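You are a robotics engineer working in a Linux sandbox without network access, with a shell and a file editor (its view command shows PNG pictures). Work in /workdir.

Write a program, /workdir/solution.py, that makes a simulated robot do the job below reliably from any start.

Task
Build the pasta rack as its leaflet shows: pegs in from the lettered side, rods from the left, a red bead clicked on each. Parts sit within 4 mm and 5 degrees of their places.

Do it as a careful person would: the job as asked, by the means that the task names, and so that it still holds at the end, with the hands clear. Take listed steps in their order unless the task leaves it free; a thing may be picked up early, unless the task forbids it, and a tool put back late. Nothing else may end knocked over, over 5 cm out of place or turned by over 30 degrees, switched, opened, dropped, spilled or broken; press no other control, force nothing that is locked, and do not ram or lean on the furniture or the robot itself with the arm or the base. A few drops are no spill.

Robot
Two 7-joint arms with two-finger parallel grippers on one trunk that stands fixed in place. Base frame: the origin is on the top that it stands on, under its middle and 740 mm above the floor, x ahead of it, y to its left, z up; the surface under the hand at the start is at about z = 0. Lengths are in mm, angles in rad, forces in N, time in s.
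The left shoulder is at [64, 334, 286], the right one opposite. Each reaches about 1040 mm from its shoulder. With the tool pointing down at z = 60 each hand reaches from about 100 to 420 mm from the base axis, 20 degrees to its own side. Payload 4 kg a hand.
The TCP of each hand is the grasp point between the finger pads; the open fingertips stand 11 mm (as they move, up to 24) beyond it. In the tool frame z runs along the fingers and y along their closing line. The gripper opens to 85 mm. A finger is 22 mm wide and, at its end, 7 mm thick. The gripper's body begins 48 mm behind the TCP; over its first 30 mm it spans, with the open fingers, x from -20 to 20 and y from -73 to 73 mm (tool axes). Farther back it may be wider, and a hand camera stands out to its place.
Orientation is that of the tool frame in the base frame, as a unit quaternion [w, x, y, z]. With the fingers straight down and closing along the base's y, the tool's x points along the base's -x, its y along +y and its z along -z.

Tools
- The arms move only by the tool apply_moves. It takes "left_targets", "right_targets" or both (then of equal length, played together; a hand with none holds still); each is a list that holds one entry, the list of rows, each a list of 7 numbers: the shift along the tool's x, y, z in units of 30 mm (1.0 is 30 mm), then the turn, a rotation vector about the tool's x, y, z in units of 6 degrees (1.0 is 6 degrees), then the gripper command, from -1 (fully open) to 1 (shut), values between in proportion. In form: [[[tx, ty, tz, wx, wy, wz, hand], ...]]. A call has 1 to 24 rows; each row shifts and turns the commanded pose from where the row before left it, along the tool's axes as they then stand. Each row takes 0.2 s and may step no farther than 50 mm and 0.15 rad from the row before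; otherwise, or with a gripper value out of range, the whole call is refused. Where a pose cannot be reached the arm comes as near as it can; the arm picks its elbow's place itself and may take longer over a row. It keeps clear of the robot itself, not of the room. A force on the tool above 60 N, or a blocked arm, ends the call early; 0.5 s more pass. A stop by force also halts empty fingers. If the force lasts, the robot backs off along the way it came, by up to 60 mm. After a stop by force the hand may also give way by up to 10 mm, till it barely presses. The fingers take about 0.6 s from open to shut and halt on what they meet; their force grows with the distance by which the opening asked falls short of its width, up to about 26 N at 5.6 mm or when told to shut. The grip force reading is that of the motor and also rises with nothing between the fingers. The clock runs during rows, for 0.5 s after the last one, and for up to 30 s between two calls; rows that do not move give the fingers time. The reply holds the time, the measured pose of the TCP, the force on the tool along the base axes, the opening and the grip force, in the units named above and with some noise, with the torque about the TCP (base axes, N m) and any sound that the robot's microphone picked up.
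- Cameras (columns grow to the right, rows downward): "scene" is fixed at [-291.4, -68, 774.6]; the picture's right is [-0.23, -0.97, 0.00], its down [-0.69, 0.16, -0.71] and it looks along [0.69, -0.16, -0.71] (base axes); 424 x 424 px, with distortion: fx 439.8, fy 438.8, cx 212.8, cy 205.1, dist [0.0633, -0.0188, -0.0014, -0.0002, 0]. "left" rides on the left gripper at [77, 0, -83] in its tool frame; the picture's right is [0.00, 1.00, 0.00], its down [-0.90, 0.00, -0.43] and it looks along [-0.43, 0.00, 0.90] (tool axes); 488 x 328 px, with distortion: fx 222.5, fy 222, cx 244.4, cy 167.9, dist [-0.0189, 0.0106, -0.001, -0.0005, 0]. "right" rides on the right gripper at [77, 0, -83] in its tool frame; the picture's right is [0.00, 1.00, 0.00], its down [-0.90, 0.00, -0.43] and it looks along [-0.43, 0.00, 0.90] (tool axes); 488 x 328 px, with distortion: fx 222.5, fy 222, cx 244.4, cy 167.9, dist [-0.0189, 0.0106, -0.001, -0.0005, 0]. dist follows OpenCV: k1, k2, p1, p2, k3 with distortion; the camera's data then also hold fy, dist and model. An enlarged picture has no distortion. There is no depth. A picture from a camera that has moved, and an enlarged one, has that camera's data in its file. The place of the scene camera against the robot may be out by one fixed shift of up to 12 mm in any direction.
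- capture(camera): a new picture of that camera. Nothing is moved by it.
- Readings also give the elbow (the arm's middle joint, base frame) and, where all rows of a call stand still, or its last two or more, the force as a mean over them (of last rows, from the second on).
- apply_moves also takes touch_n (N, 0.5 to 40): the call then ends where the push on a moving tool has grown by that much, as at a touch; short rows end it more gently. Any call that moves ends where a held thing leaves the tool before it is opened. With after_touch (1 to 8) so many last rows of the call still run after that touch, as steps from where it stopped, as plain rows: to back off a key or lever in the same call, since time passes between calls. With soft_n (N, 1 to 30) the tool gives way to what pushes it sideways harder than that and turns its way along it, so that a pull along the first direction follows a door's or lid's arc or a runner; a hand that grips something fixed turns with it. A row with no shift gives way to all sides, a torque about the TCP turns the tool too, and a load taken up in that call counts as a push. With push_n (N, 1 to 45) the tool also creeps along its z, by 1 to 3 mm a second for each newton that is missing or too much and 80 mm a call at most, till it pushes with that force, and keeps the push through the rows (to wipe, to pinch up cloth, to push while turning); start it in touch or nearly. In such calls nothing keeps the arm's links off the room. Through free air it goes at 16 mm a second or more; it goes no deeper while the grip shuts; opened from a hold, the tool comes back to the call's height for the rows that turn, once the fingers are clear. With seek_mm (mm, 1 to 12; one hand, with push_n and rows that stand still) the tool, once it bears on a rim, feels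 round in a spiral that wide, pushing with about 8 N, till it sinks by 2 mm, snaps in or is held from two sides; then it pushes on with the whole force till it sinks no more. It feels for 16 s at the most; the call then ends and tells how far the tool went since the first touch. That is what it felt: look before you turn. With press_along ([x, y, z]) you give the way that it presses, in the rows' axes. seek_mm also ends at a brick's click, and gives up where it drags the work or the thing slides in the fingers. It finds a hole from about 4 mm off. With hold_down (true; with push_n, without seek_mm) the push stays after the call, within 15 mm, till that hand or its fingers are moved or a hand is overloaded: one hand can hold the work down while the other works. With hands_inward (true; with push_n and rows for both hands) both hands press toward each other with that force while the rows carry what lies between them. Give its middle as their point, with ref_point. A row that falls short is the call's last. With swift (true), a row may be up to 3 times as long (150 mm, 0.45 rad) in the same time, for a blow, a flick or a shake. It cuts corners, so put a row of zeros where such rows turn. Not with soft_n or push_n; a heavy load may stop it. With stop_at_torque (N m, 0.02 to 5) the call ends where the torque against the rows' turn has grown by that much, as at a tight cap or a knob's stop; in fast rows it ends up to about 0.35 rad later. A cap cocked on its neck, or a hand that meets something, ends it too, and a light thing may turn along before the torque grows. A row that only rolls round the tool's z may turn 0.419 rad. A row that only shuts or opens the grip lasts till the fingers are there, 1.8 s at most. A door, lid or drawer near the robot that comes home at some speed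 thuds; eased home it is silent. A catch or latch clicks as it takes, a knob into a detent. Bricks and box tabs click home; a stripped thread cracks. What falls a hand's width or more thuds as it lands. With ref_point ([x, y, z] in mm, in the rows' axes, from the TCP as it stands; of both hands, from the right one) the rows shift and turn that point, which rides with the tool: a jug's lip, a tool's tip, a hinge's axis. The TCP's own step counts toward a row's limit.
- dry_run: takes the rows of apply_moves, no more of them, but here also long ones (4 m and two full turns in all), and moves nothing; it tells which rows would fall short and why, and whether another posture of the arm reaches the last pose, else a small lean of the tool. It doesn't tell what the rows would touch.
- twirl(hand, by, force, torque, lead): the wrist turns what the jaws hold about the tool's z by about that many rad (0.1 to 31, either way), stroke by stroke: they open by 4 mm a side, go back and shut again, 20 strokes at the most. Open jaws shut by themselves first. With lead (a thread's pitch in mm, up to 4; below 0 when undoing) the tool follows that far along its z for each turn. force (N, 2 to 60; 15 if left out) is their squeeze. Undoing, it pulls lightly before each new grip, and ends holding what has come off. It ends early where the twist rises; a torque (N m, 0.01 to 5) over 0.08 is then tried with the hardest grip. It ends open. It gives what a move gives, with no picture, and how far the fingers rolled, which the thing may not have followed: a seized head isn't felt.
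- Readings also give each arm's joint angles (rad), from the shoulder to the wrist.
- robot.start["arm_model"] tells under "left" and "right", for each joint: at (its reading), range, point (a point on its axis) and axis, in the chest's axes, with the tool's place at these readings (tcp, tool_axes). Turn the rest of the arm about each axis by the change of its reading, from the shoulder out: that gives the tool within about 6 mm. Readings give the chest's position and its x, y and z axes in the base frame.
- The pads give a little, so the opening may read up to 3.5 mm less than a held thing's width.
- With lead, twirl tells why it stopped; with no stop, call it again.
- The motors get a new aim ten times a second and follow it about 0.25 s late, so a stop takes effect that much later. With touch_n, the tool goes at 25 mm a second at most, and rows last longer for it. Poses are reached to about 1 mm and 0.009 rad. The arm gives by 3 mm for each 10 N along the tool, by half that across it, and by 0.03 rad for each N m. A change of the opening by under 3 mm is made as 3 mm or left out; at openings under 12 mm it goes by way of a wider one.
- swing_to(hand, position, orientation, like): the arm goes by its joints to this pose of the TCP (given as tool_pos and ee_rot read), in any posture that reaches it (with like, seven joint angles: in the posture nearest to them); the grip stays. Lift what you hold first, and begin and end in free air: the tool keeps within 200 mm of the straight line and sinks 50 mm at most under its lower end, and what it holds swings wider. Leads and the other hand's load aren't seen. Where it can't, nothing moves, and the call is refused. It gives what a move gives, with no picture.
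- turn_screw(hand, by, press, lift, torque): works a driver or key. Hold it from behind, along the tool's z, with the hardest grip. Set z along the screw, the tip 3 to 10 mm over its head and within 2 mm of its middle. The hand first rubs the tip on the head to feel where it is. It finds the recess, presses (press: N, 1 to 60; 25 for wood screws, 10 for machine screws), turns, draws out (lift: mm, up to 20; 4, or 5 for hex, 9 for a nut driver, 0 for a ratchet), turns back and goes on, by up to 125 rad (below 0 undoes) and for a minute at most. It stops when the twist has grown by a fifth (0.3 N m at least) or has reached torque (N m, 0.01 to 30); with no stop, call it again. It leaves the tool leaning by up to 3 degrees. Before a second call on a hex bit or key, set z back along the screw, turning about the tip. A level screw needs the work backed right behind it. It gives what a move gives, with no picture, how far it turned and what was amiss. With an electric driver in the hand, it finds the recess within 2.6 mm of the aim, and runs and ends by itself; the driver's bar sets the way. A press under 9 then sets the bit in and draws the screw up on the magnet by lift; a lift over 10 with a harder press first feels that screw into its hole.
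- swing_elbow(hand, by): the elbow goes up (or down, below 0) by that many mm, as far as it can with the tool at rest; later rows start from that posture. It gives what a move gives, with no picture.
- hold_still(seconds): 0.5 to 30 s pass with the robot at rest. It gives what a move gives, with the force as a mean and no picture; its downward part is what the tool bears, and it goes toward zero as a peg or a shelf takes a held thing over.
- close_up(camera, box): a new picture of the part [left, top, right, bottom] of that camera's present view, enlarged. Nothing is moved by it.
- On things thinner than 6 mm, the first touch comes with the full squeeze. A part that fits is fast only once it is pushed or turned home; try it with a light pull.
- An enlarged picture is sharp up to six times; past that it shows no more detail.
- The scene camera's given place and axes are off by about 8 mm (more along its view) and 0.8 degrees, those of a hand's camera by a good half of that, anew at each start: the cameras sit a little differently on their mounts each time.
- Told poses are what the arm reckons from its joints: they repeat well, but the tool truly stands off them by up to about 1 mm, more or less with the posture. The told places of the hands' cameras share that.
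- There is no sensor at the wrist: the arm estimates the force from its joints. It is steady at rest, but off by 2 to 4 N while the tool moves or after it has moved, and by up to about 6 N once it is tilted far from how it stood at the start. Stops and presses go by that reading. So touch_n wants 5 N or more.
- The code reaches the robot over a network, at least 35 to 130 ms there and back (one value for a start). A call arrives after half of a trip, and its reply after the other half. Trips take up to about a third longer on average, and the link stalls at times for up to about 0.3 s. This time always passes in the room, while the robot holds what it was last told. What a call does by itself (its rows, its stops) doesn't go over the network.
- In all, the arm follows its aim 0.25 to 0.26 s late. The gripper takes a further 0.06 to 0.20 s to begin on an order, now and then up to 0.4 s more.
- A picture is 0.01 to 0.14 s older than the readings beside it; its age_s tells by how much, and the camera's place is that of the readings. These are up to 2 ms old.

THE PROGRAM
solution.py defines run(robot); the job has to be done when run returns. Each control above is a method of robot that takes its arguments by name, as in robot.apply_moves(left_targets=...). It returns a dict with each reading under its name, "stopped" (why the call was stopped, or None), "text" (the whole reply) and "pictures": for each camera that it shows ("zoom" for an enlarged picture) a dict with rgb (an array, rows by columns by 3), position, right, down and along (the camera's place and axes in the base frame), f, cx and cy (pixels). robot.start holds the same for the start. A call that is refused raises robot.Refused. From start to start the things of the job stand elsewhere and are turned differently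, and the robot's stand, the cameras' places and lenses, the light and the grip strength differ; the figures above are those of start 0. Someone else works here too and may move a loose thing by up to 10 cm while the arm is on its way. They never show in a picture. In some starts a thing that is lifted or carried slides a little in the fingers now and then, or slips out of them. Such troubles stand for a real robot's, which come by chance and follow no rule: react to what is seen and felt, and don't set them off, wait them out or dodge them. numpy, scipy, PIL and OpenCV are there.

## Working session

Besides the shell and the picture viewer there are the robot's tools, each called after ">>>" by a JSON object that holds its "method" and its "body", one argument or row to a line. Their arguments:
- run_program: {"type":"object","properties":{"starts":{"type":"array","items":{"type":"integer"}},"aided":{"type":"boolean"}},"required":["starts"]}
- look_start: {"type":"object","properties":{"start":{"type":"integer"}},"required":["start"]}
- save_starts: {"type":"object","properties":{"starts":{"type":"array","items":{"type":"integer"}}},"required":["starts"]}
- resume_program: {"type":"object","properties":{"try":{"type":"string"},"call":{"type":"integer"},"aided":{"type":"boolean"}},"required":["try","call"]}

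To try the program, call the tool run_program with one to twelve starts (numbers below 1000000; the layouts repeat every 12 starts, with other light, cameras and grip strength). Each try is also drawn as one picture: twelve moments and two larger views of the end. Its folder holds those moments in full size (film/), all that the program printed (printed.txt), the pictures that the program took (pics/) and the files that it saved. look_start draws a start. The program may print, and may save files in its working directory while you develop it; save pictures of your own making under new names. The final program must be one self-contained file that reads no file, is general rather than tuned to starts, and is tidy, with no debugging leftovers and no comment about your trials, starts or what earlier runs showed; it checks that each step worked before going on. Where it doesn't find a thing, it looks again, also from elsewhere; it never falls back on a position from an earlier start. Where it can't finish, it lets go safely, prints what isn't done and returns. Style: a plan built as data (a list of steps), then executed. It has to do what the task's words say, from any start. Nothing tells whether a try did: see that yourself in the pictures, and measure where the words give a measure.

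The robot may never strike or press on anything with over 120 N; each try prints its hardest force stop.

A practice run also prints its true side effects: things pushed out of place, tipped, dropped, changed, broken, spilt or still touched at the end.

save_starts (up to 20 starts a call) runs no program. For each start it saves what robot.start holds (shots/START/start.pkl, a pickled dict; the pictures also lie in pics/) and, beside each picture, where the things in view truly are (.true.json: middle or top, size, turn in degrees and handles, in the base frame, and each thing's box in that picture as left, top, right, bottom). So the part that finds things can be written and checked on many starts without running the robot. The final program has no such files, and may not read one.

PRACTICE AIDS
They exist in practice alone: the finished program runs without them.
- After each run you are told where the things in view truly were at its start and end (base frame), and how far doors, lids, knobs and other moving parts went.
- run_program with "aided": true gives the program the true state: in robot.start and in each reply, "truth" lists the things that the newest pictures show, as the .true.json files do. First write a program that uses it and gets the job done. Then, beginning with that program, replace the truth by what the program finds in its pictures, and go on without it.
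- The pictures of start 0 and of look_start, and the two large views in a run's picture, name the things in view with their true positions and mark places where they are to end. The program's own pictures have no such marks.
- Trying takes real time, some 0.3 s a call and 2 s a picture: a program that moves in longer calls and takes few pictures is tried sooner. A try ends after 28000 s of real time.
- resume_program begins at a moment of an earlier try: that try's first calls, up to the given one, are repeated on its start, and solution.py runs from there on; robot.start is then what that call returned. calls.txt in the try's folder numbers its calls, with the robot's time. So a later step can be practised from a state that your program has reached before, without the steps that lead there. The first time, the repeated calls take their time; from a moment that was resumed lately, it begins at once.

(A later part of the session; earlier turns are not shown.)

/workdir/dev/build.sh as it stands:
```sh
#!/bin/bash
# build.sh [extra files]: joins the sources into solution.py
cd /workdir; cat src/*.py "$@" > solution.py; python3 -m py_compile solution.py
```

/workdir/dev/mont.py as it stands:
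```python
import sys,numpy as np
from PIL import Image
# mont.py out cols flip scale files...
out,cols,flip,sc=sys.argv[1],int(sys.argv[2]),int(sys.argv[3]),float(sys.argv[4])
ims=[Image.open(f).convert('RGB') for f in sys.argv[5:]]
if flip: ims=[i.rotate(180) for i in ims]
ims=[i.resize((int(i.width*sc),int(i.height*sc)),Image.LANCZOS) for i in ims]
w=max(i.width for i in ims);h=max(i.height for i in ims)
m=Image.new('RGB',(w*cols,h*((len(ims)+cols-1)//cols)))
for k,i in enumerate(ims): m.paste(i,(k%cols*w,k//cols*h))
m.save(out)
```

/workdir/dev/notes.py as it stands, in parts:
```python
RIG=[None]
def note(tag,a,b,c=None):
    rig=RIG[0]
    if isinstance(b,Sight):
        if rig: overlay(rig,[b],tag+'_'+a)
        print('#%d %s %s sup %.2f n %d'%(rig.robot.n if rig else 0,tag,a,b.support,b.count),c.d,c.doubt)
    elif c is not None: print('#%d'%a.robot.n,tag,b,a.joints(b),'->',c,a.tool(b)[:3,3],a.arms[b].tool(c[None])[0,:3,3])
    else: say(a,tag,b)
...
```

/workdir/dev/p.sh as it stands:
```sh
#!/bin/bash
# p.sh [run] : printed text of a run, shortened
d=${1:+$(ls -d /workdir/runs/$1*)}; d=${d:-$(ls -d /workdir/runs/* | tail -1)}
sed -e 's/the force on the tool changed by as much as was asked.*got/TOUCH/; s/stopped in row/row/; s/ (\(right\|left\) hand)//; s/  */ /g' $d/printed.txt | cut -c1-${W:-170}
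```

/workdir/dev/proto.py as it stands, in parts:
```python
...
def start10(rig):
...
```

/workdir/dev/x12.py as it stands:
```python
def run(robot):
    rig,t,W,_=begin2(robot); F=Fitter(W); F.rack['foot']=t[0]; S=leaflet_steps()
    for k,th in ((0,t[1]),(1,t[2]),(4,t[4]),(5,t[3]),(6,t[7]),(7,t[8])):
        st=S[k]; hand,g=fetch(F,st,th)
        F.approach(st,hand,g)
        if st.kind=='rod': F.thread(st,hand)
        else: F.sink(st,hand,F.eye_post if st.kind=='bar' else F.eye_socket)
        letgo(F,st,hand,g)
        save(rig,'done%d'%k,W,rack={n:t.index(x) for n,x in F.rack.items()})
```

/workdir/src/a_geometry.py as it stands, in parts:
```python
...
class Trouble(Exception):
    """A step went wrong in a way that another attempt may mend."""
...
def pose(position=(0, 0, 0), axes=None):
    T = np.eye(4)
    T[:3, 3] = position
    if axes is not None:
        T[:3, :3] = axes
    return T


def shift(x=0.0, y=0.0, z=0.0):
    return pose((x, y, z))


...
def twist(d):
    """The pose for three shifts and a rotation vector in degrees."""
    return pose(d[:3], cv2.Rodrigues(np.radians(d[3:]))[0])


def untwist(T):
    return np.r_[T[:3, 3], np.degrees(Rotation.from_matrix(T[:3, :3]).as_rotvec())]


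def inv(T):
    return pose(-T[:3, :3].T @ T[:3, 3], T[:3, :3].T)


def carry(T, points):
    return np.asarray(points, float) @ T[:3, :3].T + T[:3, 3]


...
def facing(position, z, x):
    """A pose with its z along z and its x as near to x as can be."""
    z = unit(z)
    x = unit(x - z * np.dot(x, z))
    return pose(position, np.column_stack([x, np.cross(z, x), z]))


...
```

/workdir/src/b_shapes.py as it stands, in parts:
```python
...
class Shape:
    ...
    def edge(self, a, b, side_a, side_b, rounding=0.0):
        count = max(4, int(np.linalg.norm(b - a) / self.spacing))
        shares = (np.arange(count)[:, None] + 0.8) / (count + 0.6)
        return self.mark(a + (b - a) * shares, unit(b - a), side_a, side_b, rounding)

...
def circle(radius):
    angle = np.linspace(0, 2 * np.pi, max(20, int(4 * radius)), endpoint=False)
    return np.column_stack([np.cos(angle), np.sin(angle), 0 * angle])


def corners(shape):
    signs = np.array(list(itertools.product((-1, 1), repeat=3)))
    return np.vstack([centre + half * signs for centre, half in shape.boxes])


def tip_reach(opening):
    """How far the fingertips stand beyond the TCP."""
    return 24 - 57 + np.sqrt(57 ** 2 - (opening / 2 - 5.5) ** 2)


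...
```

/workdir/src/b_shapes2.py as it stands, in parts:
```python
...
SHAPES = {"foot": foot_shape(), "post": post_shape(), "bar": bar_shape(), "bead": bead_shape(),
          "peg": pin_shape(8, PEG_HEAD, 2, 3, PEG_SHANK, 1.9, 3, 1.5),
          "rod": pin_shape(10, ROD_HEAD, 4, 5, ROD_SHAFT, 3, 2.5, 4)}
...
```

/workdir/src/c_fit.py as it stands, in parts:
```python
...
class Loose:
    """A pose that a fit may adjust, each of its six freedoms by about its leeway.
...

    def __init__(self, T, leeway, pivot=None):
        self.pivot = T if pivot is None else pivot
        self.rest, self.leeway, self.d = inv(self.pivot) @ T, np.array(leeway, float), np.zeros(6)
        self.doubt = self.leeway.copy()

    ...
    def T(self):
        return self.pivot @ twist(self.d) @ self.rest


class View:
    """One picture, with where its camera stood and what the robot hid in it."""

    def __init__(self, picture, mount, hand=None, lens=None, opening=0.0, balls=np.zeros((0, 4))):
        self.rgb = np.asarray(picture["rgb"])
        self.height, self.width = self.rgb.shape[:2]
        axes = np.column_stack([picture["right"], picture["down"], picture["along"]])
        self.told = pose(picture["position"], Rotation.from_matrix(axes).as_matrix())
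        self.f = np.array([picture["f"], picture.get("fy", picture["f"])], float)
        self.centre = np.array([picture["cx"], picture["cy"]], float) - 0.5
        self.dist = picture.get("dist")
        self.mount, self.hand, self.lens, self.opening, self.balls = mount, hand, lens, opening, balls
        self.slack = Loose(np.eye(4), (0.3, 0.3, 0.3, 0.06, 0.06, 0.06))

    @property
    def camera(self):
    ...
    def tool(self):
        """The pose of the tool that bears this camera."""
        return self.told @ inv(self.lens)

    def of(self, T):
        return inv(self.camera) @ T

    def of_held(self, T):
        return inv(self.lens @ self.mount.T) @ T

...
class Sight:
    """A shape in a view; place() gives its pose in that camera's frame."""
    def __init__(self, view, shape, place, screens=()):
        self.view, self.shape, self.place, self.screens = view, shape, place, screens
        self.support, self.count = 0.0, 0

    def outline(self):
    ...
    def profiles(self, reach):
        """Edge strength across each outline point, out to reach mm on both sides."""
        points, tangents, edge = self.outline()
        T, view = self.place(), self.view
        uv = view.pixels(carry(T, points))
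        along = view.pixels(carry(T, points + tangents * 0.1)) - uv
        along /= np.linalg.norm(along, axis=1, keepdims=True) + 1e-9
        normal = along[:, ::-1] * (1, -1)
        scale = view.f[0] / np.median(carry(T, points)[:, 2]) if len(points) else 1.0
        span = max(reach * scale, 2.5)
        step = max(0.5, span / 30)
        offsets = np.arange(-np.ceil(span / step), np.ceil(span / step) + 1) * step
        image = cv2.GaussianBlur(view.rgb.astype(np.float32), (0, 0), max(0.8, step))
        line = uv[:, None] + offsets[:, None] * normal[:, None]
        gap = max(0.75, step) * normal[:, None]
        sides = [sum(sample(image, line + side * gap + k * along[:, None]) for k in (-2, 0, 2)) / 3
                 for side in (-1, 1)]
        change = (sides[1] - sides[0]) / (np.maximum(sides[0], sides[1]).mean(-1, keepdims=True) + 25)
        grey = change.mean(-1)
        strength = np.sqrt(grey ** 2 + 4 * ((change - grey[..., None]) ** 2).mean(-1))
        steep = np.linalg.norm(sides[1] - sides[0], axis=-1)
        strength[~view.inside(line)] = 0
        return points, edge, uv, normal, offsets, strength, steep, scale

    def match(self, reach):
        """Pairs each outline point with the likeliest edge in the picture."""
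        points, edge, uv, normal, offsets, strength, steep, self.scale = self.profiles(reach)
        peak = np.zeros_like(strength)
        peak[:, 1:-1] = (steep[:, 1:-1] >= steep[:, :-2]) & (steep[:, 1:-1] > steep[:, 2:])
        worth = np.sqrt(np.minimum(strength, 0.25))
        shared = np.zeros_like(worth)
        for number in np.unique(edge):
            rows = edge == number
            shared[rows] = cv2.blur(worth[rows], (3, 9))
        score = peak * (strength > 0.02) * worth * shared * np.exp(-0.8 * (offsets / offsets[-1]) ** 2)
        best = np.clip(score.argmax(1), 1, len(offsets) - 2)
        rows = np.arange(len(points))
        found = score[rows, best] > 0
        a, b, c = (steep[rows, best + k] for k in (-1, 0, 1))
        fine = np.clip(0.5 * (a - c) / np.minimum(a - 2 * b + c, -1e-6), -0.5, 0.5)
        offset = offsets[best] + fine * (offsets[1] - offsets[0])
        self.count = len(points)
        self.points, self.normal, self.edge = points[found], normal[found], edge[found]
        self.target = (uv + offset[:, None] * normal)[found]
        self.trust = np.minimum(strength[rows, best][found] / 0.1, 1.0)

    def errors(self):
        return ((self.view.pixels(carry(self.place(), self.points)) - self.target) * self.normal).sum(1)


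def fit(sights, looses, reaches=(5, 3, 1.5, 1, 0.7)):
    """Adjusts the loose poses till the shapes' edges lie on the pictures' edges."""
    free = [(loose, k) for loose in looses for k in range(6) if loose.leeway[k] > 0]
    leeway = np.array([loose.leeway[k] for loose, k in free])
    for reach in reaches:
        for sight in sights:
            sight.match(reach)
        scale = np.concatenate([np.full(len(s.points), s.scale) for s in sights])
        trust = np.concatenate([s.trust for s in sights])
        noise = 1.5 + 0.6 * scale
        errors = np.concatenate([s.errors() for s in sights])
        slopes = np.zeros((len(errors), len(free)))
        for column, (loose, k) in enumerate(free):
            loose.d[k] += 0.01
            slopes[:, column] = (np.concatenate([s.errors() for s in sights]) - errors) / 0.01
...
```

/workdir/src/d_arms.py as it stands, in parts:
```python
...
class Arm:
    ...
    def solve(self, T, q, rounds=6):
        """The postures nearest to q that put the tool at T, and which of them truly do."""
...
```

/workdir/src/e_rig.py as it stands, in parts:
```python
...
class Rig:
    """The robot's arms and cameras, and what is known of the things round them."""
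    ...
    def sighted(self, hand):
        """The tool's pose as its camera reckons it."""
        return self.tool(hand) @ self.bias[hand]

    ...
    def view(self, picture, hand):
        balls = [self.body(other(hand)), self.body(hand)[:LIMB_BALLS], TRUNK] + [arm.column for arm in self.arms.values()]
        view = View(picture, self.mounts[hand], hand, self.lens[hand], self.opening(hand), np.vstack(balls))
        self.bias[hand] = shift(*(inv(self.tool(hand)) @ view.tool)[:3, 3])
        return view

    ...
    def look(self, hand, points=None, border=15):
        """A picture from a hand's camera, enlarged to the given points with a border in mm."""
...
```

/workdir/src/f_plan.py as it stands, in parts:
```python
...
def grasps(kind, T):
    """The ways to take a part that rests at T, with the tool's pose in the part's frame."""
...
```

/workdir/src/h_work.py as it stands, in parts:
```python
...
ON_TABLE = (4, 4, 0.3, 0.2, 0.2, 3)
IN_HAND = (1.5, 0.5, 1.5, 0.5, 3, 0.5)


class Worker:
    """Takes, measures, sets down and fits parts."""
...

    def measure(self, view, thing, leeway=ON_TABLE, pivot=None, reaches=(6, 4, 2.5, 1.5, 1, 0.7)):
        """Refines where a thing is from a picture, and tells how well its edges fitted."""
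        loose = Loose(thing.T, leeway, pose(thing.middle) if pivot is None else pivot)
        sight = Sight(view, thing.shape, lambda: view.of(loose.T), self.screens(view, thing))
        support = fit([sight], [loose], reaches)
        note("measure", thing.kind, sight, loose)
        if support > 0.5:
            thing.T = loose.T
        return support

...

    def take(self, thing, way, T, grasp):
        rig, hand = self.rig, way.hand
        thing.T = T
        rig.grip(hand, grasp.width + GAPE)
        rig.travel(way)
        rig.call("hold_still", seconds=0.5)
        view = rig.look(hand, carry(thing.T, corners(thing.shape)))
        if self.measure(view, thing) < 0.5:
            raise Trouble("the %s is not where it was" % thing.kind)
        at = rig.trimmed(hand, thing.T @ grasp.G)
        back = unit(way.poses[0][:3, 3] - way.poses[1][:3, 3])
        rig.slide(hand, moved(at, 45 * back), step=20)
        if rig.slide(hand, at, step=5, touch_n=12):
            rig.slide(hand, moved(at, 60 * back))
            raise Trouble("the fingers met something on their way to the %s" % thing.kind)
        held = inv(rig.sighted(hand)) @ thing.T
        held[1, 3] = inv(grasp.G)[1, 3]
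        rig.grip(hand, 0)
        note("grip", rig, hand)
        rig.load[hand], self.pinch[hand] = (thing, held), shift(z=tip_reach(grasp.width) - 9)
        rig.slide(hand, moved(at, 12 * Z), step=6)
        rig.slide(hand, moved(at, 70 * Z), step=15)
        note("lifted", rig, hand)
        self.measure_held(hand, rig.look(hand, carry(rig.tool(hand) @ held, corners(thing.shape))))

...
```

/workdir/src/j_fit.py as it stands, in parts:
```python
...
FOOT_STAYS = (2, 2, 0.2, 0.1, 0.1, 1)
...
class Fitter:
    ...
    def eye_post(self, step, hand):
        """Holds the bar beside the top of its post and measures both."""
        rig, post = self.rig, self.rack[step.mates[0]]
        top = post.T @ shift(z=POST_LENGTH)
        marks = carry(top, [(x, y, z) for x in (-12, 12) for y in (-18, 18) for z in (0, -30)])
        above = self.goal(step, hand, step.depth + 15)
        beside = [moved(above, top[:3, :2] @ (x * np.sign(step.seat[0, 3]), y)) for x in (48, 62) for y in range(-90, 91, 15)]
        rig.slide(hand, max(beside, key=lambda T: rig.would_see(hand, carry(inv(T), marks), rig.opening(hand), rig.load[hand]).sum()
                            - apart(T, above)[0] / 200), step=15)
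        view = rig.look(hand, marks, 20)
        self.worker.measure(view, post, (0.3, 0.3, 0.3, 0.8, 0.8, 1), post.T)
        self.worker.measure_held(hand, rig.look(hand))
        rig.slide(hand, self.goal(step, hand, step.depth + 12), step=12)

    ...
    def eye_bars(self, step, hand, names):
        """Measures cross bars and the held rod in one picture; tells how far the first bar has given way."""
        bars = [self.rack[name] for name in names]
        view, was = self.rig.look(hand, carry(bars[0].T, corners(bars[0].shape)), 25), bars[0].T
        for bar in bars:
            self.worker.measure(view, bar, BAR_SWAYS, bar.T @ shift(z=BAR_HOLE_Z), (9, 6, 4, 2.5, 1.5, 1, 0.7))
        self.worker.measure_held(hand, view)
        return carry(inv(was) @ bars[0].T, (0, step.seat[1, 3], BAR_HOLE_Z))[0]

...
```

```bash
cd /workdir; dev/p.sh | head -16; cd runs/021_start10; ls; python3 ../../dev/mont.py /tmp/m.png 2 0 0.7 ov_0[12]*measure_foot.png ov_036_measure_foot.png ov_010_held*
```

```text
direct left post right 48 [ 16.7 -0. 139.15] [-0.67 0. -0.74] [ 0.74 -0. -0.67]
#4 measure post sup 1.00 n 154 [ 0.62 0.17 0.02 -0. 0. -0.11] [0.15 0.98 0.3 0.2 0.2 0.14]
#7 grip t=11.3 pos [ 521.8 -260.1 25.2] F [ 0.5 1.2 -2.6] M [0.26, -0.06, -0.13] open 30.0 45.0 | None | []
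#9 lifted t=13.8 pos [ 522.4 -260.8 96. ] F [ 0.6 -0.2 -4.1] M [0.41, 0.15, -0.07] open 30.0 45.0 | None | []
#10 held post sup 0.72 n 82 [-0.76 -0.24 0.64 -0.13 -4.86 0.1 ] [1.43 0.36 1.42 0.38 0.85 0.42]
#15 refused right [ 1.78 -0.19 1.06 2.06 0.99 0.05 1.51] -> [ 1.62 0.13 0.8 2.22 1.22 -0.16 1.62] [486.4 8.1 454. ] [372.2 81.14 290.37]
#18 refused right [ 1.62 0.13 0.81 2.23 1.15 -0.16 1.7 ] -> [ 1.56 0.41 0.83 2. 1.88 -0.7 1.61] [372.9 81.4 290.5] [289.56 155.57 225.42]
#22 measure foot sup 0.83 n 153 [-0.81 -0.86 -0.03 -0.01 -0. 0. ] [0.74 0.26 0.19 0.09 0.09 0.37]
#22 held post sup 0.71 n 51 [ 0.09 0.11 0.47 -0.22 -0.04 0.14] [1.43 0.41 1.37 0.36 0.82 0.43]
#24 sink 25.9 t=35.8 pos [289.2 155.9 186. ] F [-0.3 -0.5 -1.2] M [0.23, 0.04, -0.16] open 30.0 44.4 | row 7: TOUCH | []
#25 sink 25.4 t=37.4 pos [288.6 155.1 185.5] F [-1.2 -1.5 -0.8] M [0.1, 0.15, -0.16] open 30.0 44.5 | row 5: TOUCH | []
#28 measure foot sup 0.51 n 152 [-0.24 -3.75 -0.04 -0.02 0. -0.29] [0.89 0.29 0.19 0.09 0.1 0.42]
#28 held post sup 0.49 n 51 [ 0.26 0.59 0.41 -0.7 2. 0.5 ] [1.44 0.43 1.48 0.38 0.83 0.43]
#33 sink 33.4 t=45.0 pos [288.4 154.3 193.9] F [-0.1 1. -1.2] M [0.05, -0.01, -0.04] open 30.0 44.6 | row 4: TOUCH | []
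#36 measure foot sup 0.53 n 150 [ 0.03 -0.81 -0.02 -0.01 0. -0.1 ] [0.83 0.3 0.19 0.09 0.1 0.4 ]
#36 held post sup 0.55 n 51 [-0.03 -0.22 0.12 0.37 -0.59 -0.25] [1.44 0.44 1.49 0.37 0.83 0.43]
calls.txt
film
film.png
ov_004_measure_post.png
ov_010_held_post.png
ov_022_held_post.png
ov_022_measure_foot.png
ov_028_held_post.png
ov_028_measure_foot.png
ov_036_held_post.png
ov_036_measure_foot.png
ov_042_held_post.png
ov_042_measure_foot.png
ov_050_held_post.png
ov_050_measure_foot.png
ov_058_held_post.png
ov_058_measure_foot.png
pics
printed.txt
solution.py
```

View /tmp/m.png

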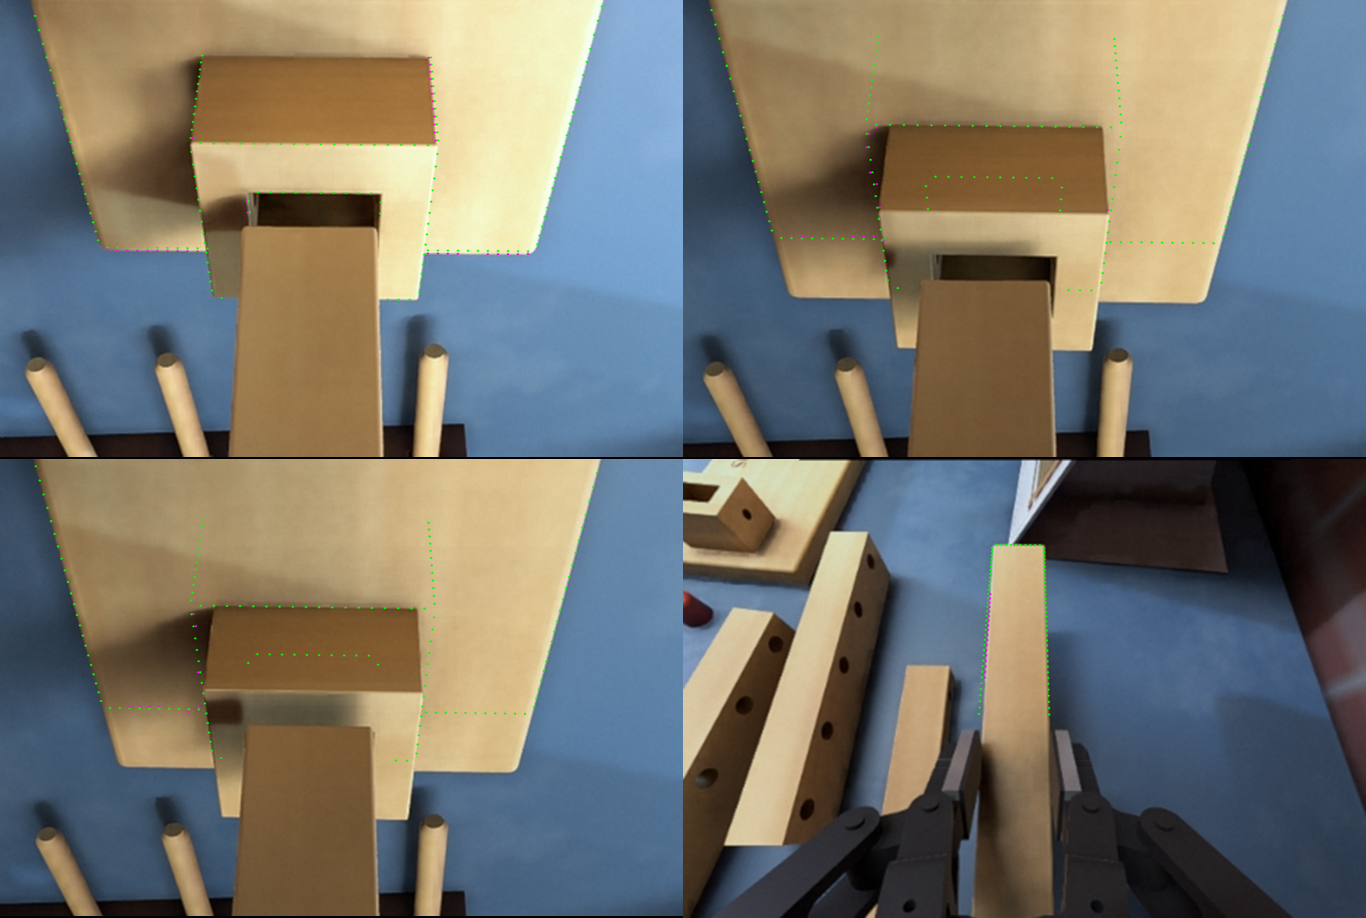

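```bash
cd /workdir; ls runs/021_start10/pics | head; cat runs/021_start10/pics/*010*.json 2>/dev/null | head -30; cat runs/021_start10/pics/002*.json; sed -n 1,12p runs/021_start10/calls.txt
```

```text
000_left.json
000_left.png
000_right.json
000_right.png
000_scene.json
000_scene.png
005_zoom.json
005_zoom.png
012_right.json
012_right.png
1 1.4 s apply_moves
2 4.5 s swing_to
3 5.7 s hold_still
4 5.8 s close_up
5 7.0 s apply_moves
6 9.6 s apply_moves
7 11.3 s apply_moves
8 12.4 s apply_moves
9 13.8 s apply_moves
10 14.0 s capture
11 16.4 s swing_to
12 18.4 s swing_tocat: 'runs/021_start10/pics/002*.json': No such file or directory
```

```bash
cd /workdir; ls runs/021_start10/pics | tr '\n' ' '; cat runs/021_start10/pics/012_right.json; cat >> dev/lib.py <<'EOF'
def picload(path):
    p=json.load(open(path+'.json')); p['rgb']=cv2.imread(path+'.png')[...,::-1].copy(); return p
class Shot:
    Refused=Exception
    def __init__(s,n): s.start=pickle.load(open('/workdir/shots/%d/start.pkl'%n,'rb'))
EOF
cat > /tmp/a.py <<'EOF'
exec(open('/workdir/dev/lib.py').read()); exec(open('/workdir/dev/proto.py').read())
rig=Rig(Shot(10)); t=start10(rig); hand='right'
v=View(picload('/workdir/runs/021_start10/pics/012_right'),rig.mounts[hand],hand,rig.lens[hand],30)
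g=[g for g in grasps('post',t[1].T) if g.tilt==48 and abs(g.G[2,3]-139.15)<.1][0]
H=inv(g.G); pin=shift(z=tip_reach(30)-9)
for lee in [(1.5,.5,1.5,.5,3,.5),(12,.5,12,.5,10,.5),(12,.3,12,.3,1,.3)]:
  for st in [(0,0,0),(-8,0,0),(8,0,0),(0,8,0),(0,-8,0),(0,0,8),(0,0,-8)]:
    L=Loose(H,lee,pin); L.d[[0,2,4]]=st; s=Sight(v,SHAPES['post'],lambda:v.of_held(L.T)); t0=time.time()
    sup=fit([s],[L],(8,5,3,2,1.5,1,.7)); print(lee[0],st,'%.2f'%sup,s.count,L.d,L.doubt,'rms %.2f'%np.sqrt(np.mean(np.minimum(s.errors()**2,1))),'in part',untwist(inv(H)@L.T)[:3],'%.2f'%(time.time()-t0))
EOF
python3 /tmp/a.py
```

```text
000_left.json 000_left.png 000_right.json 000_right.png 000_scene.json 000_scene.png 005_zoom.json 005_zoom.png 012_right.json 012_right.png 028_zoom.json 028_zoom.png 035_zoom.json 035_zoom.png 044_zoom.json 044_zoom.png 051_zoom.json 051_zoom.png 060_zoom.json 060_zoom.png 070_zoom.json 070_zoom.png {"position": [523.4, -271.4, 208.1], "right": [0.9994, 0.0343, 0.0001], "down": [0.0318, -0.9235, -0.3825], "along": [-0.013, 0.3822, -0.9239], "f": 222.5, "cx": 244.4, "cy": 167.9, "fy": 222.0, "dist": [-0.0189, 0.0106, -0.001, -0.0005, 0], "model": "radial", "age_s": 0.042}1.5 (0, 0, 0) 0.20 158 [-0.47 -0.31 -0.65 -0.25 -1.91 -0.36] [0.47 0.41 0.54 0.44 0.34 0.4 ] rms 0.70 in part [5.08 0.64 0.01] 0.05
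1.5 (-8, 0, 0) 0.11 32 [-1.1   0.03  0.31  0.04  3.87  0.01] [1.34 0.5  1.36 0.5  0.88 0.49] rms 0.93 in part [-8.05 -0.06 -0.19] 0.03
1.5 (8, 0, 0) 0.20 150 [ 3.26 -0.64 -1.81 -0.65 -3.93 -0.68] [0.48 0.38 0.5  0.41 0.39 0.41] rms 0.78 in part [7.62 1.47 3.36] 0.04
1.5 (0, 8, 0) 0.27 160 [-0.46  0.33  1.97  0.27 -1.36  0.33] [0.57 0.4  0.61 0.43 0.32 0.43] rms 0.69 in part [ 2.07 -0.61 -1.9 ] 0.04
1.5 (0, -8, 0) 0.27 32 [ 0.68 -0.15 -1.63 -0.17  4.09 -0.14] [1.17 0.47 1.15 0.47 0.88 0.46] rms 0.98 in part [-8.56  0.36  2.51] 0.03
1.5 (0, 0, 8) 0.24 162 [-3.88  0.22 -1.16  0.28  9.08  0.22] [0.34 0.43 0.4  0.35 0.27 0.38] rms 0.52 in part [-16.55  -0.57   1.01] 0.04
1.5 (0, 0, -8) 0.19 154 [-0.84 -0.41 -0.26 -0.   -8.62 -0.08] [0.61 0.34 0.58 0.44 0.51 0.41] rms 0.80 in part [20.16 -0.28  0.01] 0.04
12 (0, 0, 0) 0.17 156 [-0.6  -0.26 -0.95 -0.18 -1.84 -0.23] [0.62 0.41 0.64 0.46 0.42 0.43] rms 0.68 in part [5.2  0.37 0.15] 0.04
12 (-8, 0, 0) 0.11 32 [-2.35  0.08  1.17  0.09  3.53  0.1 ] [7.36 0.49 6.4  0.48 5.57 0.48] rms 0.97 in part [-6.93 -0.21 -1.76] 0.03
12 (8, 0, 0) 0.28 149 [ 5.26 -0.43 -1.73 -0.41 -2.62 -0.44] [0.39 0.38 0.43 0.4  0.32 0.38] rms 0.68 in part [3.14 0.91 4.62] 0.04
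12 (0, 8, 0) 0.26 163 [-4.92 -0.64  5.57 -0.6  -3.15 -0.69] [0.5  0.41 0.62 0.43 0.37 0.4 ] rms 0.74 in part [ 7.    1.38 -7.62] 0.04
12 (0, -8, 0) 0.33 32 [ 1.46 -0.01 -6.87 -0.01  3.83 -0.02] [6.31 0.47 5.84 0.45 5.01 0.47] rms 0.83 in part [-5.07  0.03  6.85] 0.04
12 (0, 0, 8) 0.24 32 [-7.23 -0.4   0.79 -0.5   6.82 -0.42] [6.62 0.45 4.97 0.41 4.87 0.44] rms 0.88 in part [-10.37   1.07  -3.65] 0.03
12 (0, 0, -8) 0.15 159 [ -4.46  -0.36  -4.56  -0.31 -11.88  -0.4 ] [0.53 0.37 0.71 0.44 0.5  0.39] rms 0.80 in part [33.01  0.78  1.68] 0.04
12 (0, 0, 0) 0.17 155 [ 0.52 -0.06 -0.89 -0.02 -0.92 -0.04] [0.58 0.27 0.63 0.28 0.48 0.27] rms 0.76 in part [2.28 0.03 0.91] 0.04
12 (-8, 0, 0) 0.32 32 [-8.15  0.02 -4.19  0.01  0.11  0.02] [1.43 0.29 1.5  0.29 0.99 0.29] rms 0.84 in part [ 8.61 -0.04 -2.32] 0.03
12 (8, 0, 0) 0.27 149 [ 6.01 -0.09 -2.67  0.   -1.94  0.  ] [0.34 0.25 0.36 0.25 0.27 0.25] rms 0.60 in part [ 1.69 -0.09  5.83] 0.04
12 (0, 8, 0) 0.27 161 [-1.81 -0.04  4.3   0.02 -1.63  0.01] [0.48 0.27 0.6  0.27 0.27 0.26] rms 0.70 in part [ 2.12 -0.08 -4.56] 0.04
12 (0, -8, 0) 0.49 32 [-2.54  0.01 -9.38  0.01  0.1   0.01] [1.2  0.28 1.34 0.28 0.97 0.28] rms 0.88 in part [ 7.95 -0.03  5.28] 0.03
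12 (0, 0, 8) 0.36 22 [-13.67   0.02  -8.89   0.02   0.18   0.02] [1.5  0.27 1.61 0.27 0.98 0.27] rms 0.78 in part [15.69 -0.04 -2.52] 0.03
12 (0, 0, -8) 0.07 150 [ 4.65  0.12  1.34  0.27 -3.41  0.23] [0.69 0.27 0.76 0.29 0.55 0.28] rms 0.94 in part [ 3.3  -0.67  1.92] 0.04
```

```bash
cd /workdir; sed -i 's/^g=.*/G=facing((16.7,0,139.15),(-.669,0,-.743),np.array((.74,0,-.67)))/; s/H=inv(g.G)/H=inv(G)/' /tmp/a.py; python3 /tmp/a.py
```

```text
1.5 (0, 0, 0) 0.73 84 [-0.84 -0.3   0.67 -0.14 -5.05  0.1 ] [1.42 0.35 1.41 0.37 0.85 0.42] rms 0.63 in part [-12.37  -0.09   1.2 ] 0.03
1.5 (-8, 0, 0) 0.73 84 [-0.84 -0.3   0.67 -0.14 -5.05  0.11] [1.42 0.35 1.41 0.37 0.85 0.42] rms 0.63 in part [-12.38  -0.09   1.2 ] 0.03
1.5 (8, 0, 0) 0.73 84 [-0.84 -0.3   0.67 -0.14 -5.05  0.1 ] [1.42 0.35 1.41 0.37 0.85 0.42] rms 0.63 in part [-12.37  -0.09   1.2 ] 0.03
1.5 (0, 8, 0) 0.73 84 [-0.84 -0.3   0.67 -0.14 -5.05  0.11] [1.42 0.35 1.41 0.37 0.85 0.42] rms 0.63 in part [-12.38  -0.09   1.2 ] 0.03
1.5 (0, -8, 0) 0.73 84 [-0.84 -0.3   0.67 -0.14 -5.05  0.1 ] [1.42 0.35 1.41 0.37 0.85 0.42] rms 0.63 in part [-12.38  -0.09   1.2 ] 0.03
1.5 (0, 0, 8) 0.73 84 [-0.84 -0.3   0.67 -0.14 -5.05  0.1 ] [1.42 0.35 1.41 0.37 0.85 0.42] rms 0.63 in part [-12.37  -0.09   1.2 ] 0.03
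1.5 (0, 0, -8) 0.73 84 [-0.84 -0.3   0.67 -0.14 -5.05  0.1 ] [1.42 0.35 1.41 0.37 0.85 0.42] rms 0.63 in part [-12.37  -0.09   1.2 ] 0.03
12 (0, 0, 0) 0.87 97 [-2.76  0.09 16.46 -0.04  0.93  0.03] [3.95 0.28 3.35 0.38 2.15 0.41] rms 0.24 in part [-10.98  -0.22 -10.49] 0.03
12 (-8, 0, 0) 1.00 90 [-9.79  0.12  8.21 -0.01  0.19  0.01] [3.62 0.31 2.7  0.38 2.19 0.4 ] rms 0.17 in part [-12.34  -0.15   0.42] 0.03
12 (8, 0, 0) 0.81 109 [ 6.32  0.09 26.41 -0.08  1.96  0.05] [3.75 0.22 3.7  0.38 1.91 0.4 ] rms 0.38 in part [ -8.58  -0.3  -24.02] 0.03
12 (0, 8, 0) 0.88 97 [-4.29  0.09 14.68 -0.04  0.76  0.03] [3.68 0.27 3.23 0.38 2.02 0.4 ] rms 0.22 in part [-11.31  -0.21  -8.12] 0.03
12 (0, -8, 0) 0.87 97 [-2.82  0.09 16.42 -0.04  0.94  0.03] [3.96 0.28 3.35 0.38 2.16 0.41] rms 0.26 in part [-10.97  -0.22 -10.41] 0.03
12 (0, 0, 8) 0.82 110 [ 6.84  0.1  26.85 -0.08  1.97  0.05] [3.59 0.21 3.62 0.37 1.86 0.39] rms 0.38 in part [ -8.44  -0.31 -24.7 ] 0.03
12 (0, 0, -8) 1.00 90 [-9.79  0.12  8.2  -0.01  0.19  0.  ] [3.62 0.31 2.7  0.38 2.19 0.4 ] rms 0.17 in part [-12.33  -0.14   0.43] 0.03
12 (0, 0, 0) 0.88 98 [-1.77  0.1  16.77 -0.02  0.18  0.01] [2.23 0.2  3.15 0.24 0.89 0.25] rms 0.29 in part [-12.13  -0.15 -11.3 ] 0.03
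12 (-8, 0, 0) 1.00 90 [-9.57  0.09  8.4  -0.02  0.06  0.01] [1.57 0.21 2.59 0.24 0.9  0.25] rms 0.18 in part [-12.61  -0.14   0.15] 0.03
12 (8, 0, 0) 0.91 94 [-5.58  0.09 12.7  -0.02  0.12  0.02] [2.25 0.21 3.14 0.24 0.9  0.25] rms 0.25 in part [-12.38  -0.15  -5.72] 0.03
12 (0, 8, 0) 0.91 94 [-5.53  0.09 12.74 -0.02  0.12  0.02] [2.27 0.21 3.15 0.24 0.9  0.25] rms 0.25 in part [-12.36  -0.15  -5.78] 0.03
12 (0, -8, 0) 0.88 98 [-1.88  0.1  16.65 -0.02  0.19  0.01] [2.19 0.2  3.12 0.24 0.89 0.25] rms 0.27 in part [-12.12  -0.16 -11.14] 0.03
12 (0, 0, 8) 0.82 109 [ 9.36  0.12 28.53 -0.02  0.46  0.01] [2.14 0.18 3.22 0.24 0.89 0.26] rms 0.34 in part [-11.12  -0.17 -27.52] 0.03
12 (0, 0, -8) 1.00 90 [-9.57  0.09  8.41 -0.02  0.06  0.01] [1.57 0.21 2.59 0.24 0.9  0.25] rms 0.18 in part [-12.61  -0.14   0.15] 0.03
```

```bash
cd /workdir; python3 - <<'EOF'
p='src/c_fit.py'; s=open(p).read()
s=s.replace('''        self.count = len(points)
        self.points, self.normal, self.edge = points[found], normal[found], edge[found]
        self.target = (uv + offset[:, None] * normal)[found]
        self.trust = np.minimum(strength[rows, best][found] / 0.1, 1.0)
''','''        self.points, self.normal, self.target = points, normal, uv + offset[:, None] * normal
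        self.trust = np.minimum(strength[rows, best] / 0.1, 1.0) * found
''')
s=s.replace('''        self.support, self.count = 0.0, 0
''','')
s=s.replace('''def fit(sights, looses, reaches=(5, 3, 1.5, 1, 0.7)):
    """Adjusts the loose poses till the shapes' edges lie on the pictures' edges."""''','''Fit = namedtuple("Fit", "support weakest count")


def fit(sights, looses, reaches=(6, 4, 2.5, 1.5, 1, 0.7)):
    """Adjusts the loose poses till the shapes' edges lie on the pictures' edges.

    Tells what share of the edges was met: in all, and among those that bear on the worst freedom.
    """''')
a=s.index('    for sight in sights:\n        close =')
s=s[:a]+'''    met = (np.abs(errors + slopes @ step) < 0.7 + 0.3 * scale) * np.minimum(2 * trust, 1)
    slopes, blind = slopes / noise[:, None], np.eye(len(free)) / 1.5 ** 2
    shares = np.linalg.eigvals(np.linalg.solve(slopes.T @ slopes + blind, slopes.T @ (slopes * met[:, None]) + blind))
    return Fit(met.sum() / max(len(met), 1), shares.real.min(), len(met))


def best_fit(sights, guesses, enough=0.9):
    """Fits from one guess after another, till one is good enough, and gives the best.

    A guess is a handicap and a loose pose; sights(loose) gives the sights that depend on it.
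    """
    best = -np.inf, None, None
    for handicap, loose in guesses:
        result = fit(sights(loose), [loose])
        strain = ((loose.d / np.maximum(loose.leeway, 1e-6)) ** 2).sum()
        score = (result.support + result.weakest) / 2 - handicap - 0.01 * strain
        if score > best[0]:
            best = score, loose, result
        if score > enough:
            break
    return best[1:]
'''
s=s.replace('''    def __init__(self, T, leeway, pivot=None):
        self.pivot = T if pivot is None else pivot
        self.rest, self.leeway, self.d = inv(self.pivot) @ T, np.array(leeway, float), np.zeros(6)
''','''    def __init__(self, T, leeway, pivot=None, start=(0, 0, 0, 0, 0, 0)):
        self.pivot = T if pivot is None else pivot
        self.rest, self.leeway, self.d = inv(self.pivot) @ T, np.array(leeway, float), np.array(start, float)
''')
s=s.replace('''        self.slack = Loose(np.eye(4), (0.3, 0.3, 0.3, 0.06, 0.06, 0.06))
''','''        self.slack = Loose(np.eye(4), (0.3, 0.3, 0.3, 0.06, 0.06, 0.06))
        self.blurred = {}
''')
s=s.replace('''        step = max(0.5, span / 30)
''','''        step = max(0.5, round(span / 7.5) / 4)
''')
s=s.replace('''        image = cv2.GaussianBlur(view.rgb.astype(np.float32), (0, 0), max(0.8, step))
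''','''        if step not in view.blurred:
            view.blurred[step] = cv2.GaussianBlur(view.rgb.astype(np.float32), (0, 0), max(0.8, step))
        image = view.blurred[step]
''')
open(p,'w').write(s)

p='src/h_work.py'; s=open(p).read()
a=s.index('    def measure(self'); b=s.index('    def take')
s=s[:a]+'''    def measure(self, view, thing, leeway=ON_TABLE, pivot=None):
        """Refines where a thing is from a picture, and tells whether it was seen there."""
        pivot, screens = pose(thing.middle) if pivot is None else pivot, self.screens(view, thing)
        wide = np.maximum(leeway, (15, 15, 0, 0, 0, 5))
        guesses = [(0, Loose(thing.T, leeway, pivot))] + [(0.08, Loose(thing.T, wide, pivot, (x, y, 0, 0, 0, 0))) for x, y in RING]
        loose, result = best_fit(lambda loose: [Sight(view, thing.shape, lambda: view.of(loose.T), screens)], guesses, 0.8)
        note("measure", thing.kind, Sight(view, thing.shape, lambda: view.of(loose.T), screens), loose, result)
        seen = result.support > 0.6 and result.weakest > 0.3 and result.count >= 20
        if seen:
            thing.T = loose.T
        return seen

    def measure_held(self, hand, view):
        """Refines how the hand holds its load, which may have slid or swung between the pads."""
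        thing, H = self.rig.load[hand]
        thing.T = self.rig.sighted(hand) @ H
        pinch, screens = self.pinch[hand], self.screens(view, thing)
        guesses = [(0, Loose(H, IN_HAND, pinch))] + [(0.04, Loose(H, SLID, pinch, (x, 0, z, 0, 0, 0))) for x, z in RING]
        guesses += [(0.06, Loose(H, SWUNG, pinch, (0, 0, 0, 0, angle, 0))) for angle in (-3, 3, -7, 7, -12, 12)]
        loose, result = best_fit(lambda loose: [Sight(view, thing.shape, lambda: view.of_held(loose.T), screens)], guesses)
        note("held", thing.kind, Sight(view, thing.shape, lambda: view.of_held(loose.T), screens), loose, result)
        seen = result.support > 0.6 and result.weakest > 0.3
        if seen:
            self.rig.load[hand] = thing, loose.T
        return seen

'''+s[b:]
s=s.replace('''IN_HAND = (1.5, 0.5, 1.5, 0.5, 3, 0.5)
''','''IN_HAND, SLID, SWUNG = (1.2, 0.5, 1.2, 0.5, 1, 0.5), (12, 0.5, 12, 0.5, 1, 0.5), (2, 0.5, 2, 0.5, 10, 0.5)
RING = [(0, 0)] + [tuple(radius * circle(1)[k, :2]) for radius, every in ((7, 4), (15, 2)) for k in range(0, 20, every)]
''')
s=s.replace("if self.measure(view, thing) < 0.5:","if not self.measure(view, thing):")
open(p,'w').write(s)
p='src/j_fit.py'; s=open(p).read()
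s=s.replace(", (9, 6, 4, 2.5, 1.5, 1, 0.7))",")")
open(p,'w').write(s)
p='dev/notes.py'; s=open(p).read()
s=s.replace("def note(tag,a,b,c=None):","def note(tag,a,b,c=None,r=None):")
s=s.replace("sup %.2f n %d'%(rig.robot.n if rig else 0,tag,a,b.support,b.count),c.d,c.doubt)","sup %.2f %.2f n %d'%(rig.robot.n if rig else 0,tag,a,*r),c.d,c.doubt,'WIDE'*int(c.leeway.max()>9))")
open(p,'w').write(s)
EOF
cat > /tmp/a.py <<'EOF'
exec(open('/workdir/dev/lib.py').read()); exec(open('/workdir/dev/proto.py').read()); exec(open('/workdir/dev/notes.py').read())
rig=Rig(Shot(10)); t=start10(rig); hand='right'; W=Worker(rig)
v=View(picload('/workdir/runs/021_start10/pics/012_right'),rig.mounts[hand],hand,rig.lens[hand],30)
G=facing((16.7,0,139.15),(-.669,0,-.743),np.array((.74,0,-.67)))
rig.load[hand]=t[1],inv(G); W.pinch[hand]=shift(z=tip_reach(30)-9); rig.things=[t[1]]
t0=time.time(); W.measure_held(hand,v); print(time.time()-t0)
for n in ('028','035','044'):
    v=View(picload('/workdir/runs/021_start10/pics/%s_zoom'%n),rig.mounts[hand],hand,rig.lens[hand],30)
    rig.things=[t[0]]; W.measure(v,t[0],FOOT_STAYS); W.measure_held(hand,v); print(untwist(t[0].T))
EOF
python3 /tmp/a.py; dev/build.sh dev/proto.py dev/notes.py dev/x8.py dev/x12.py
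```

```text
#0 held post sup 1.00 1.00 n 90 [-9.52  0.13  8.27 -0.    0.03 -0.  ] [1.59 0.27 2.64 0.37 0.91 0.4 ] WIDE
0.08054041862487793
#0 measure foot sup 0.71 0.19 n 185 [-0.83 -0.87 -0.03 -0.01 -0.   -0.  ] [0.72 0.25 0.19 0.09 0.09 0.36] 
#0 held post sup 0.88 0.72 n 48 [-0.01  0.11 -0.29 -0.13  0.05  0.08] [1.   0.41 1.11 0.36 0.57 0.43] 
[283.5  57.5   0.   -0.   -0.  -93.8]
#0 measure foot sup 0.74 0.16 n 195 [ 0.27 15.45 -0.04 -0.02 -0.   -0.34] [0.68 0.27 0.19 0.09 0.09 0.36] WIDE
#0 held post sup 0.98 0.94 n 42 [-0.09  0.03 -0.16 -0.03 -5.44  0.01] [1.95 0.42 1.66 0.34 1.07 0.43] WIDE
[283.5  57.5   0.   -0.   -0.  -93.8]
#0 measure foot sup 0.66 0.15 n 199 [ 0.51 15.35 -0.04 -0.01  0.   -0.36] [0.62 0.35 0.19 0.09 0.1  0.33] WIDE
#0 held post sup 0.96 0.90 n 46 [ 0.37  0.02 -0.04 -0.01  0.46  0.01] [1.01 0.42 1.13 0.34 0.56 0.44] 
[283.5  57.5   0.   -0.   -0.  -93.8]
```

```bash
cd /workdir; python3 - <<'EOF'
p='src/c_fit.py'; s=open(p).read()
s=s.replace("met = (np.abs(errors + slopes @ step) < 0.7 + 0.3 * scale) * np.minimum(2 * trust, 1)","met = np.minimum(2 * trust, 1) / (1 + ((errors + slopes @ step) / (0.8 + 0.6 * scale)) ** 4)")
open(p,'w').write(s)
EOF
sed -i 's/rig.things=\[t\[0\]\]/rig.things=t[:2]/' /tmp/a.py; python3 /tmp/a.py; dev/build.sh dev/proto.py dev/notes.py dev/x8.py dev/x12.py
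```

```text
#0 held post sup 1.00 1.00 n 90 [-9.52  0.13  8.27 -0.    0.03 -0.  ] [1.59 0.27 2.64 0.37 0.91 0.4 ] WIDE
0.08045673370361328
#0 measure foot sup 0.80 0.55 n 185 [-0.83 -0.87 -0.03 -0.01 -0.   -0.  ] [0.72 0.25 0.19 0.09 0.09 0.36] 
#0 held post sup 0.96 0.92 n 48 [-0.01  0.11 -0.29 -0.13  0.05  0.08] [1.   0.41 1.11 0.36 0.57 0.43] 
[282.67  56.63  -0.03  -0.    -0.01 -93.8 ]
#0 measure foot sup 0.79 0.39 n 195 [ 1.11 16.33 -0.04 -0.01 -0.   -0.33] [0.68 0.27 0.19 0.09 0.09 0.36] WIDE
#0 held post sup 0.97 0.95 n 40 [-9.61  0.03  1.75 -0.06 -0.16  0.04] [1.76 0.43 3.36 0.36 0.99 0.43] WIDE
[283.78  72.96  -0.07  -0.02  -0.02 -94.13]
#0 measure foot sup 0.70 0.22 n 199 [ 0.22 -0.06 -0.03 -0.01  0.   -0.04] [0.57 0.34 0.19 0.09 0.1  0.3 ] 
#0 held post sup 0.99 0.97 n 44 [ 1.07 -0.13  4.33  0.13 -0.03 -0.04] [1.79 0.42 2.95 0.34 0.98 0.44] WIDE
[283.78  72.96  -0.07  -0.02  -0.02 -94.13]
```

```bash
cd /workdir; python3 - <<'EOF'
p='src/h_work.py'; s=open(p).read()
a=s.index('    def measure_held'); b=s.index('    def take')
s=s[:a]+'''    def measure_held(self, hand, close_view=None):
        """Refines how the hand holds its load, which may have slid or swung between the pads."""
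        rig, pinch = self.rig, self.pinch[hand]
        thing, H = rig.load[hand]
        thing.T = rig.sighted(hand) @ H
        views = [close_view] if close_view else []

        def sights(loose):
            return [Sight(view, thing.shape, lambda view=view: view.of_held(loose.T), self.screens(view, thing)) for view in views]

        if views:
            loose, result = best_fit(sights, [(0, Loose(H, IN_HAND, pinch))])
        if not views or result.weakest < 0.7 or loose.strain > 1:
            views.append(rig.look(hand, carry(thing.T, corners(thing.shape))))
            guesses = [(0, Loose(H, IN_HAND, pinch))] + [(0.04, Loose(H, SLID, pinch, (x, 0, z, 0, 0, 0))) for x, z in RING]
            guesses += [(0.04, Loose(H, SWUNG, pinch, (0, 0, 0, 0, angle, 0))) for angle in (-3, 3, -7, 7, -12, 12)]
            loose, result = best_fit(sights, guesses, 0.94)
        note("held", thing.kind, sights(loose)[-1], loose, result)
        if not result.good:
            raise Trouble("the %s can't be made out in the fingers" % thing.kind)
        rig.load[hand] = thing, loose.T

'''+s[b:]
s=s.replace('''        seen = result.support > 0.6 and result.weakest > 0.3 and result.count >= 20
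        if seen:
            thing.T = loose.T
        return seen
''','''        if result.good:
            thing.T = loose.T
        return result.good
''')
s=s.replace("self.measure_held(hand, rig.look(hand, carry(rig.tool(hand) @ held, corners(thing.shape))))","self.measure_held(hand)")
open(p,'w').write(s)
p='src/c_fit.py'; s=open(p).read()
s=s.replace('''Fit = namedtuple("Fit", "support weakest count")
''','''class Fit(namedtuple("Fit", "support weakest count")):
    @property
    def good(self):
        return self.support > 0.55 and self.weakest > 0.17 and self.count >= 20
''')
s=s.replace('''        strain = ((loose.d / np.maximum(loose.leeway, 1e-6)) ** 2).sum()
''','').replace("0.01 * strain","0.01 * loose.strain")
s=s.replace('''        return self.pivot @ twist(self.d) @ self.rest
''','''        return self.pivot @ twist(self.d) @ self.rest

    @property
    def strain(self):
        return ((self.d / np.maximum(self.leeway, 1e-6)) ** 2).sum()
''')
open(p,'w').write(s)
p='src/j_fit.py'; s=open(p).read()
s=s.replace("self.worker.measure_held(hand, rig.look(hand))","self.worker.measure_held(hand)")
open(p,'w').write(s)
EOF
dev/build.sh dev/proto.py dev/notes.py dev/x8.py dev/x12.py
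```

```text
(no output)
```

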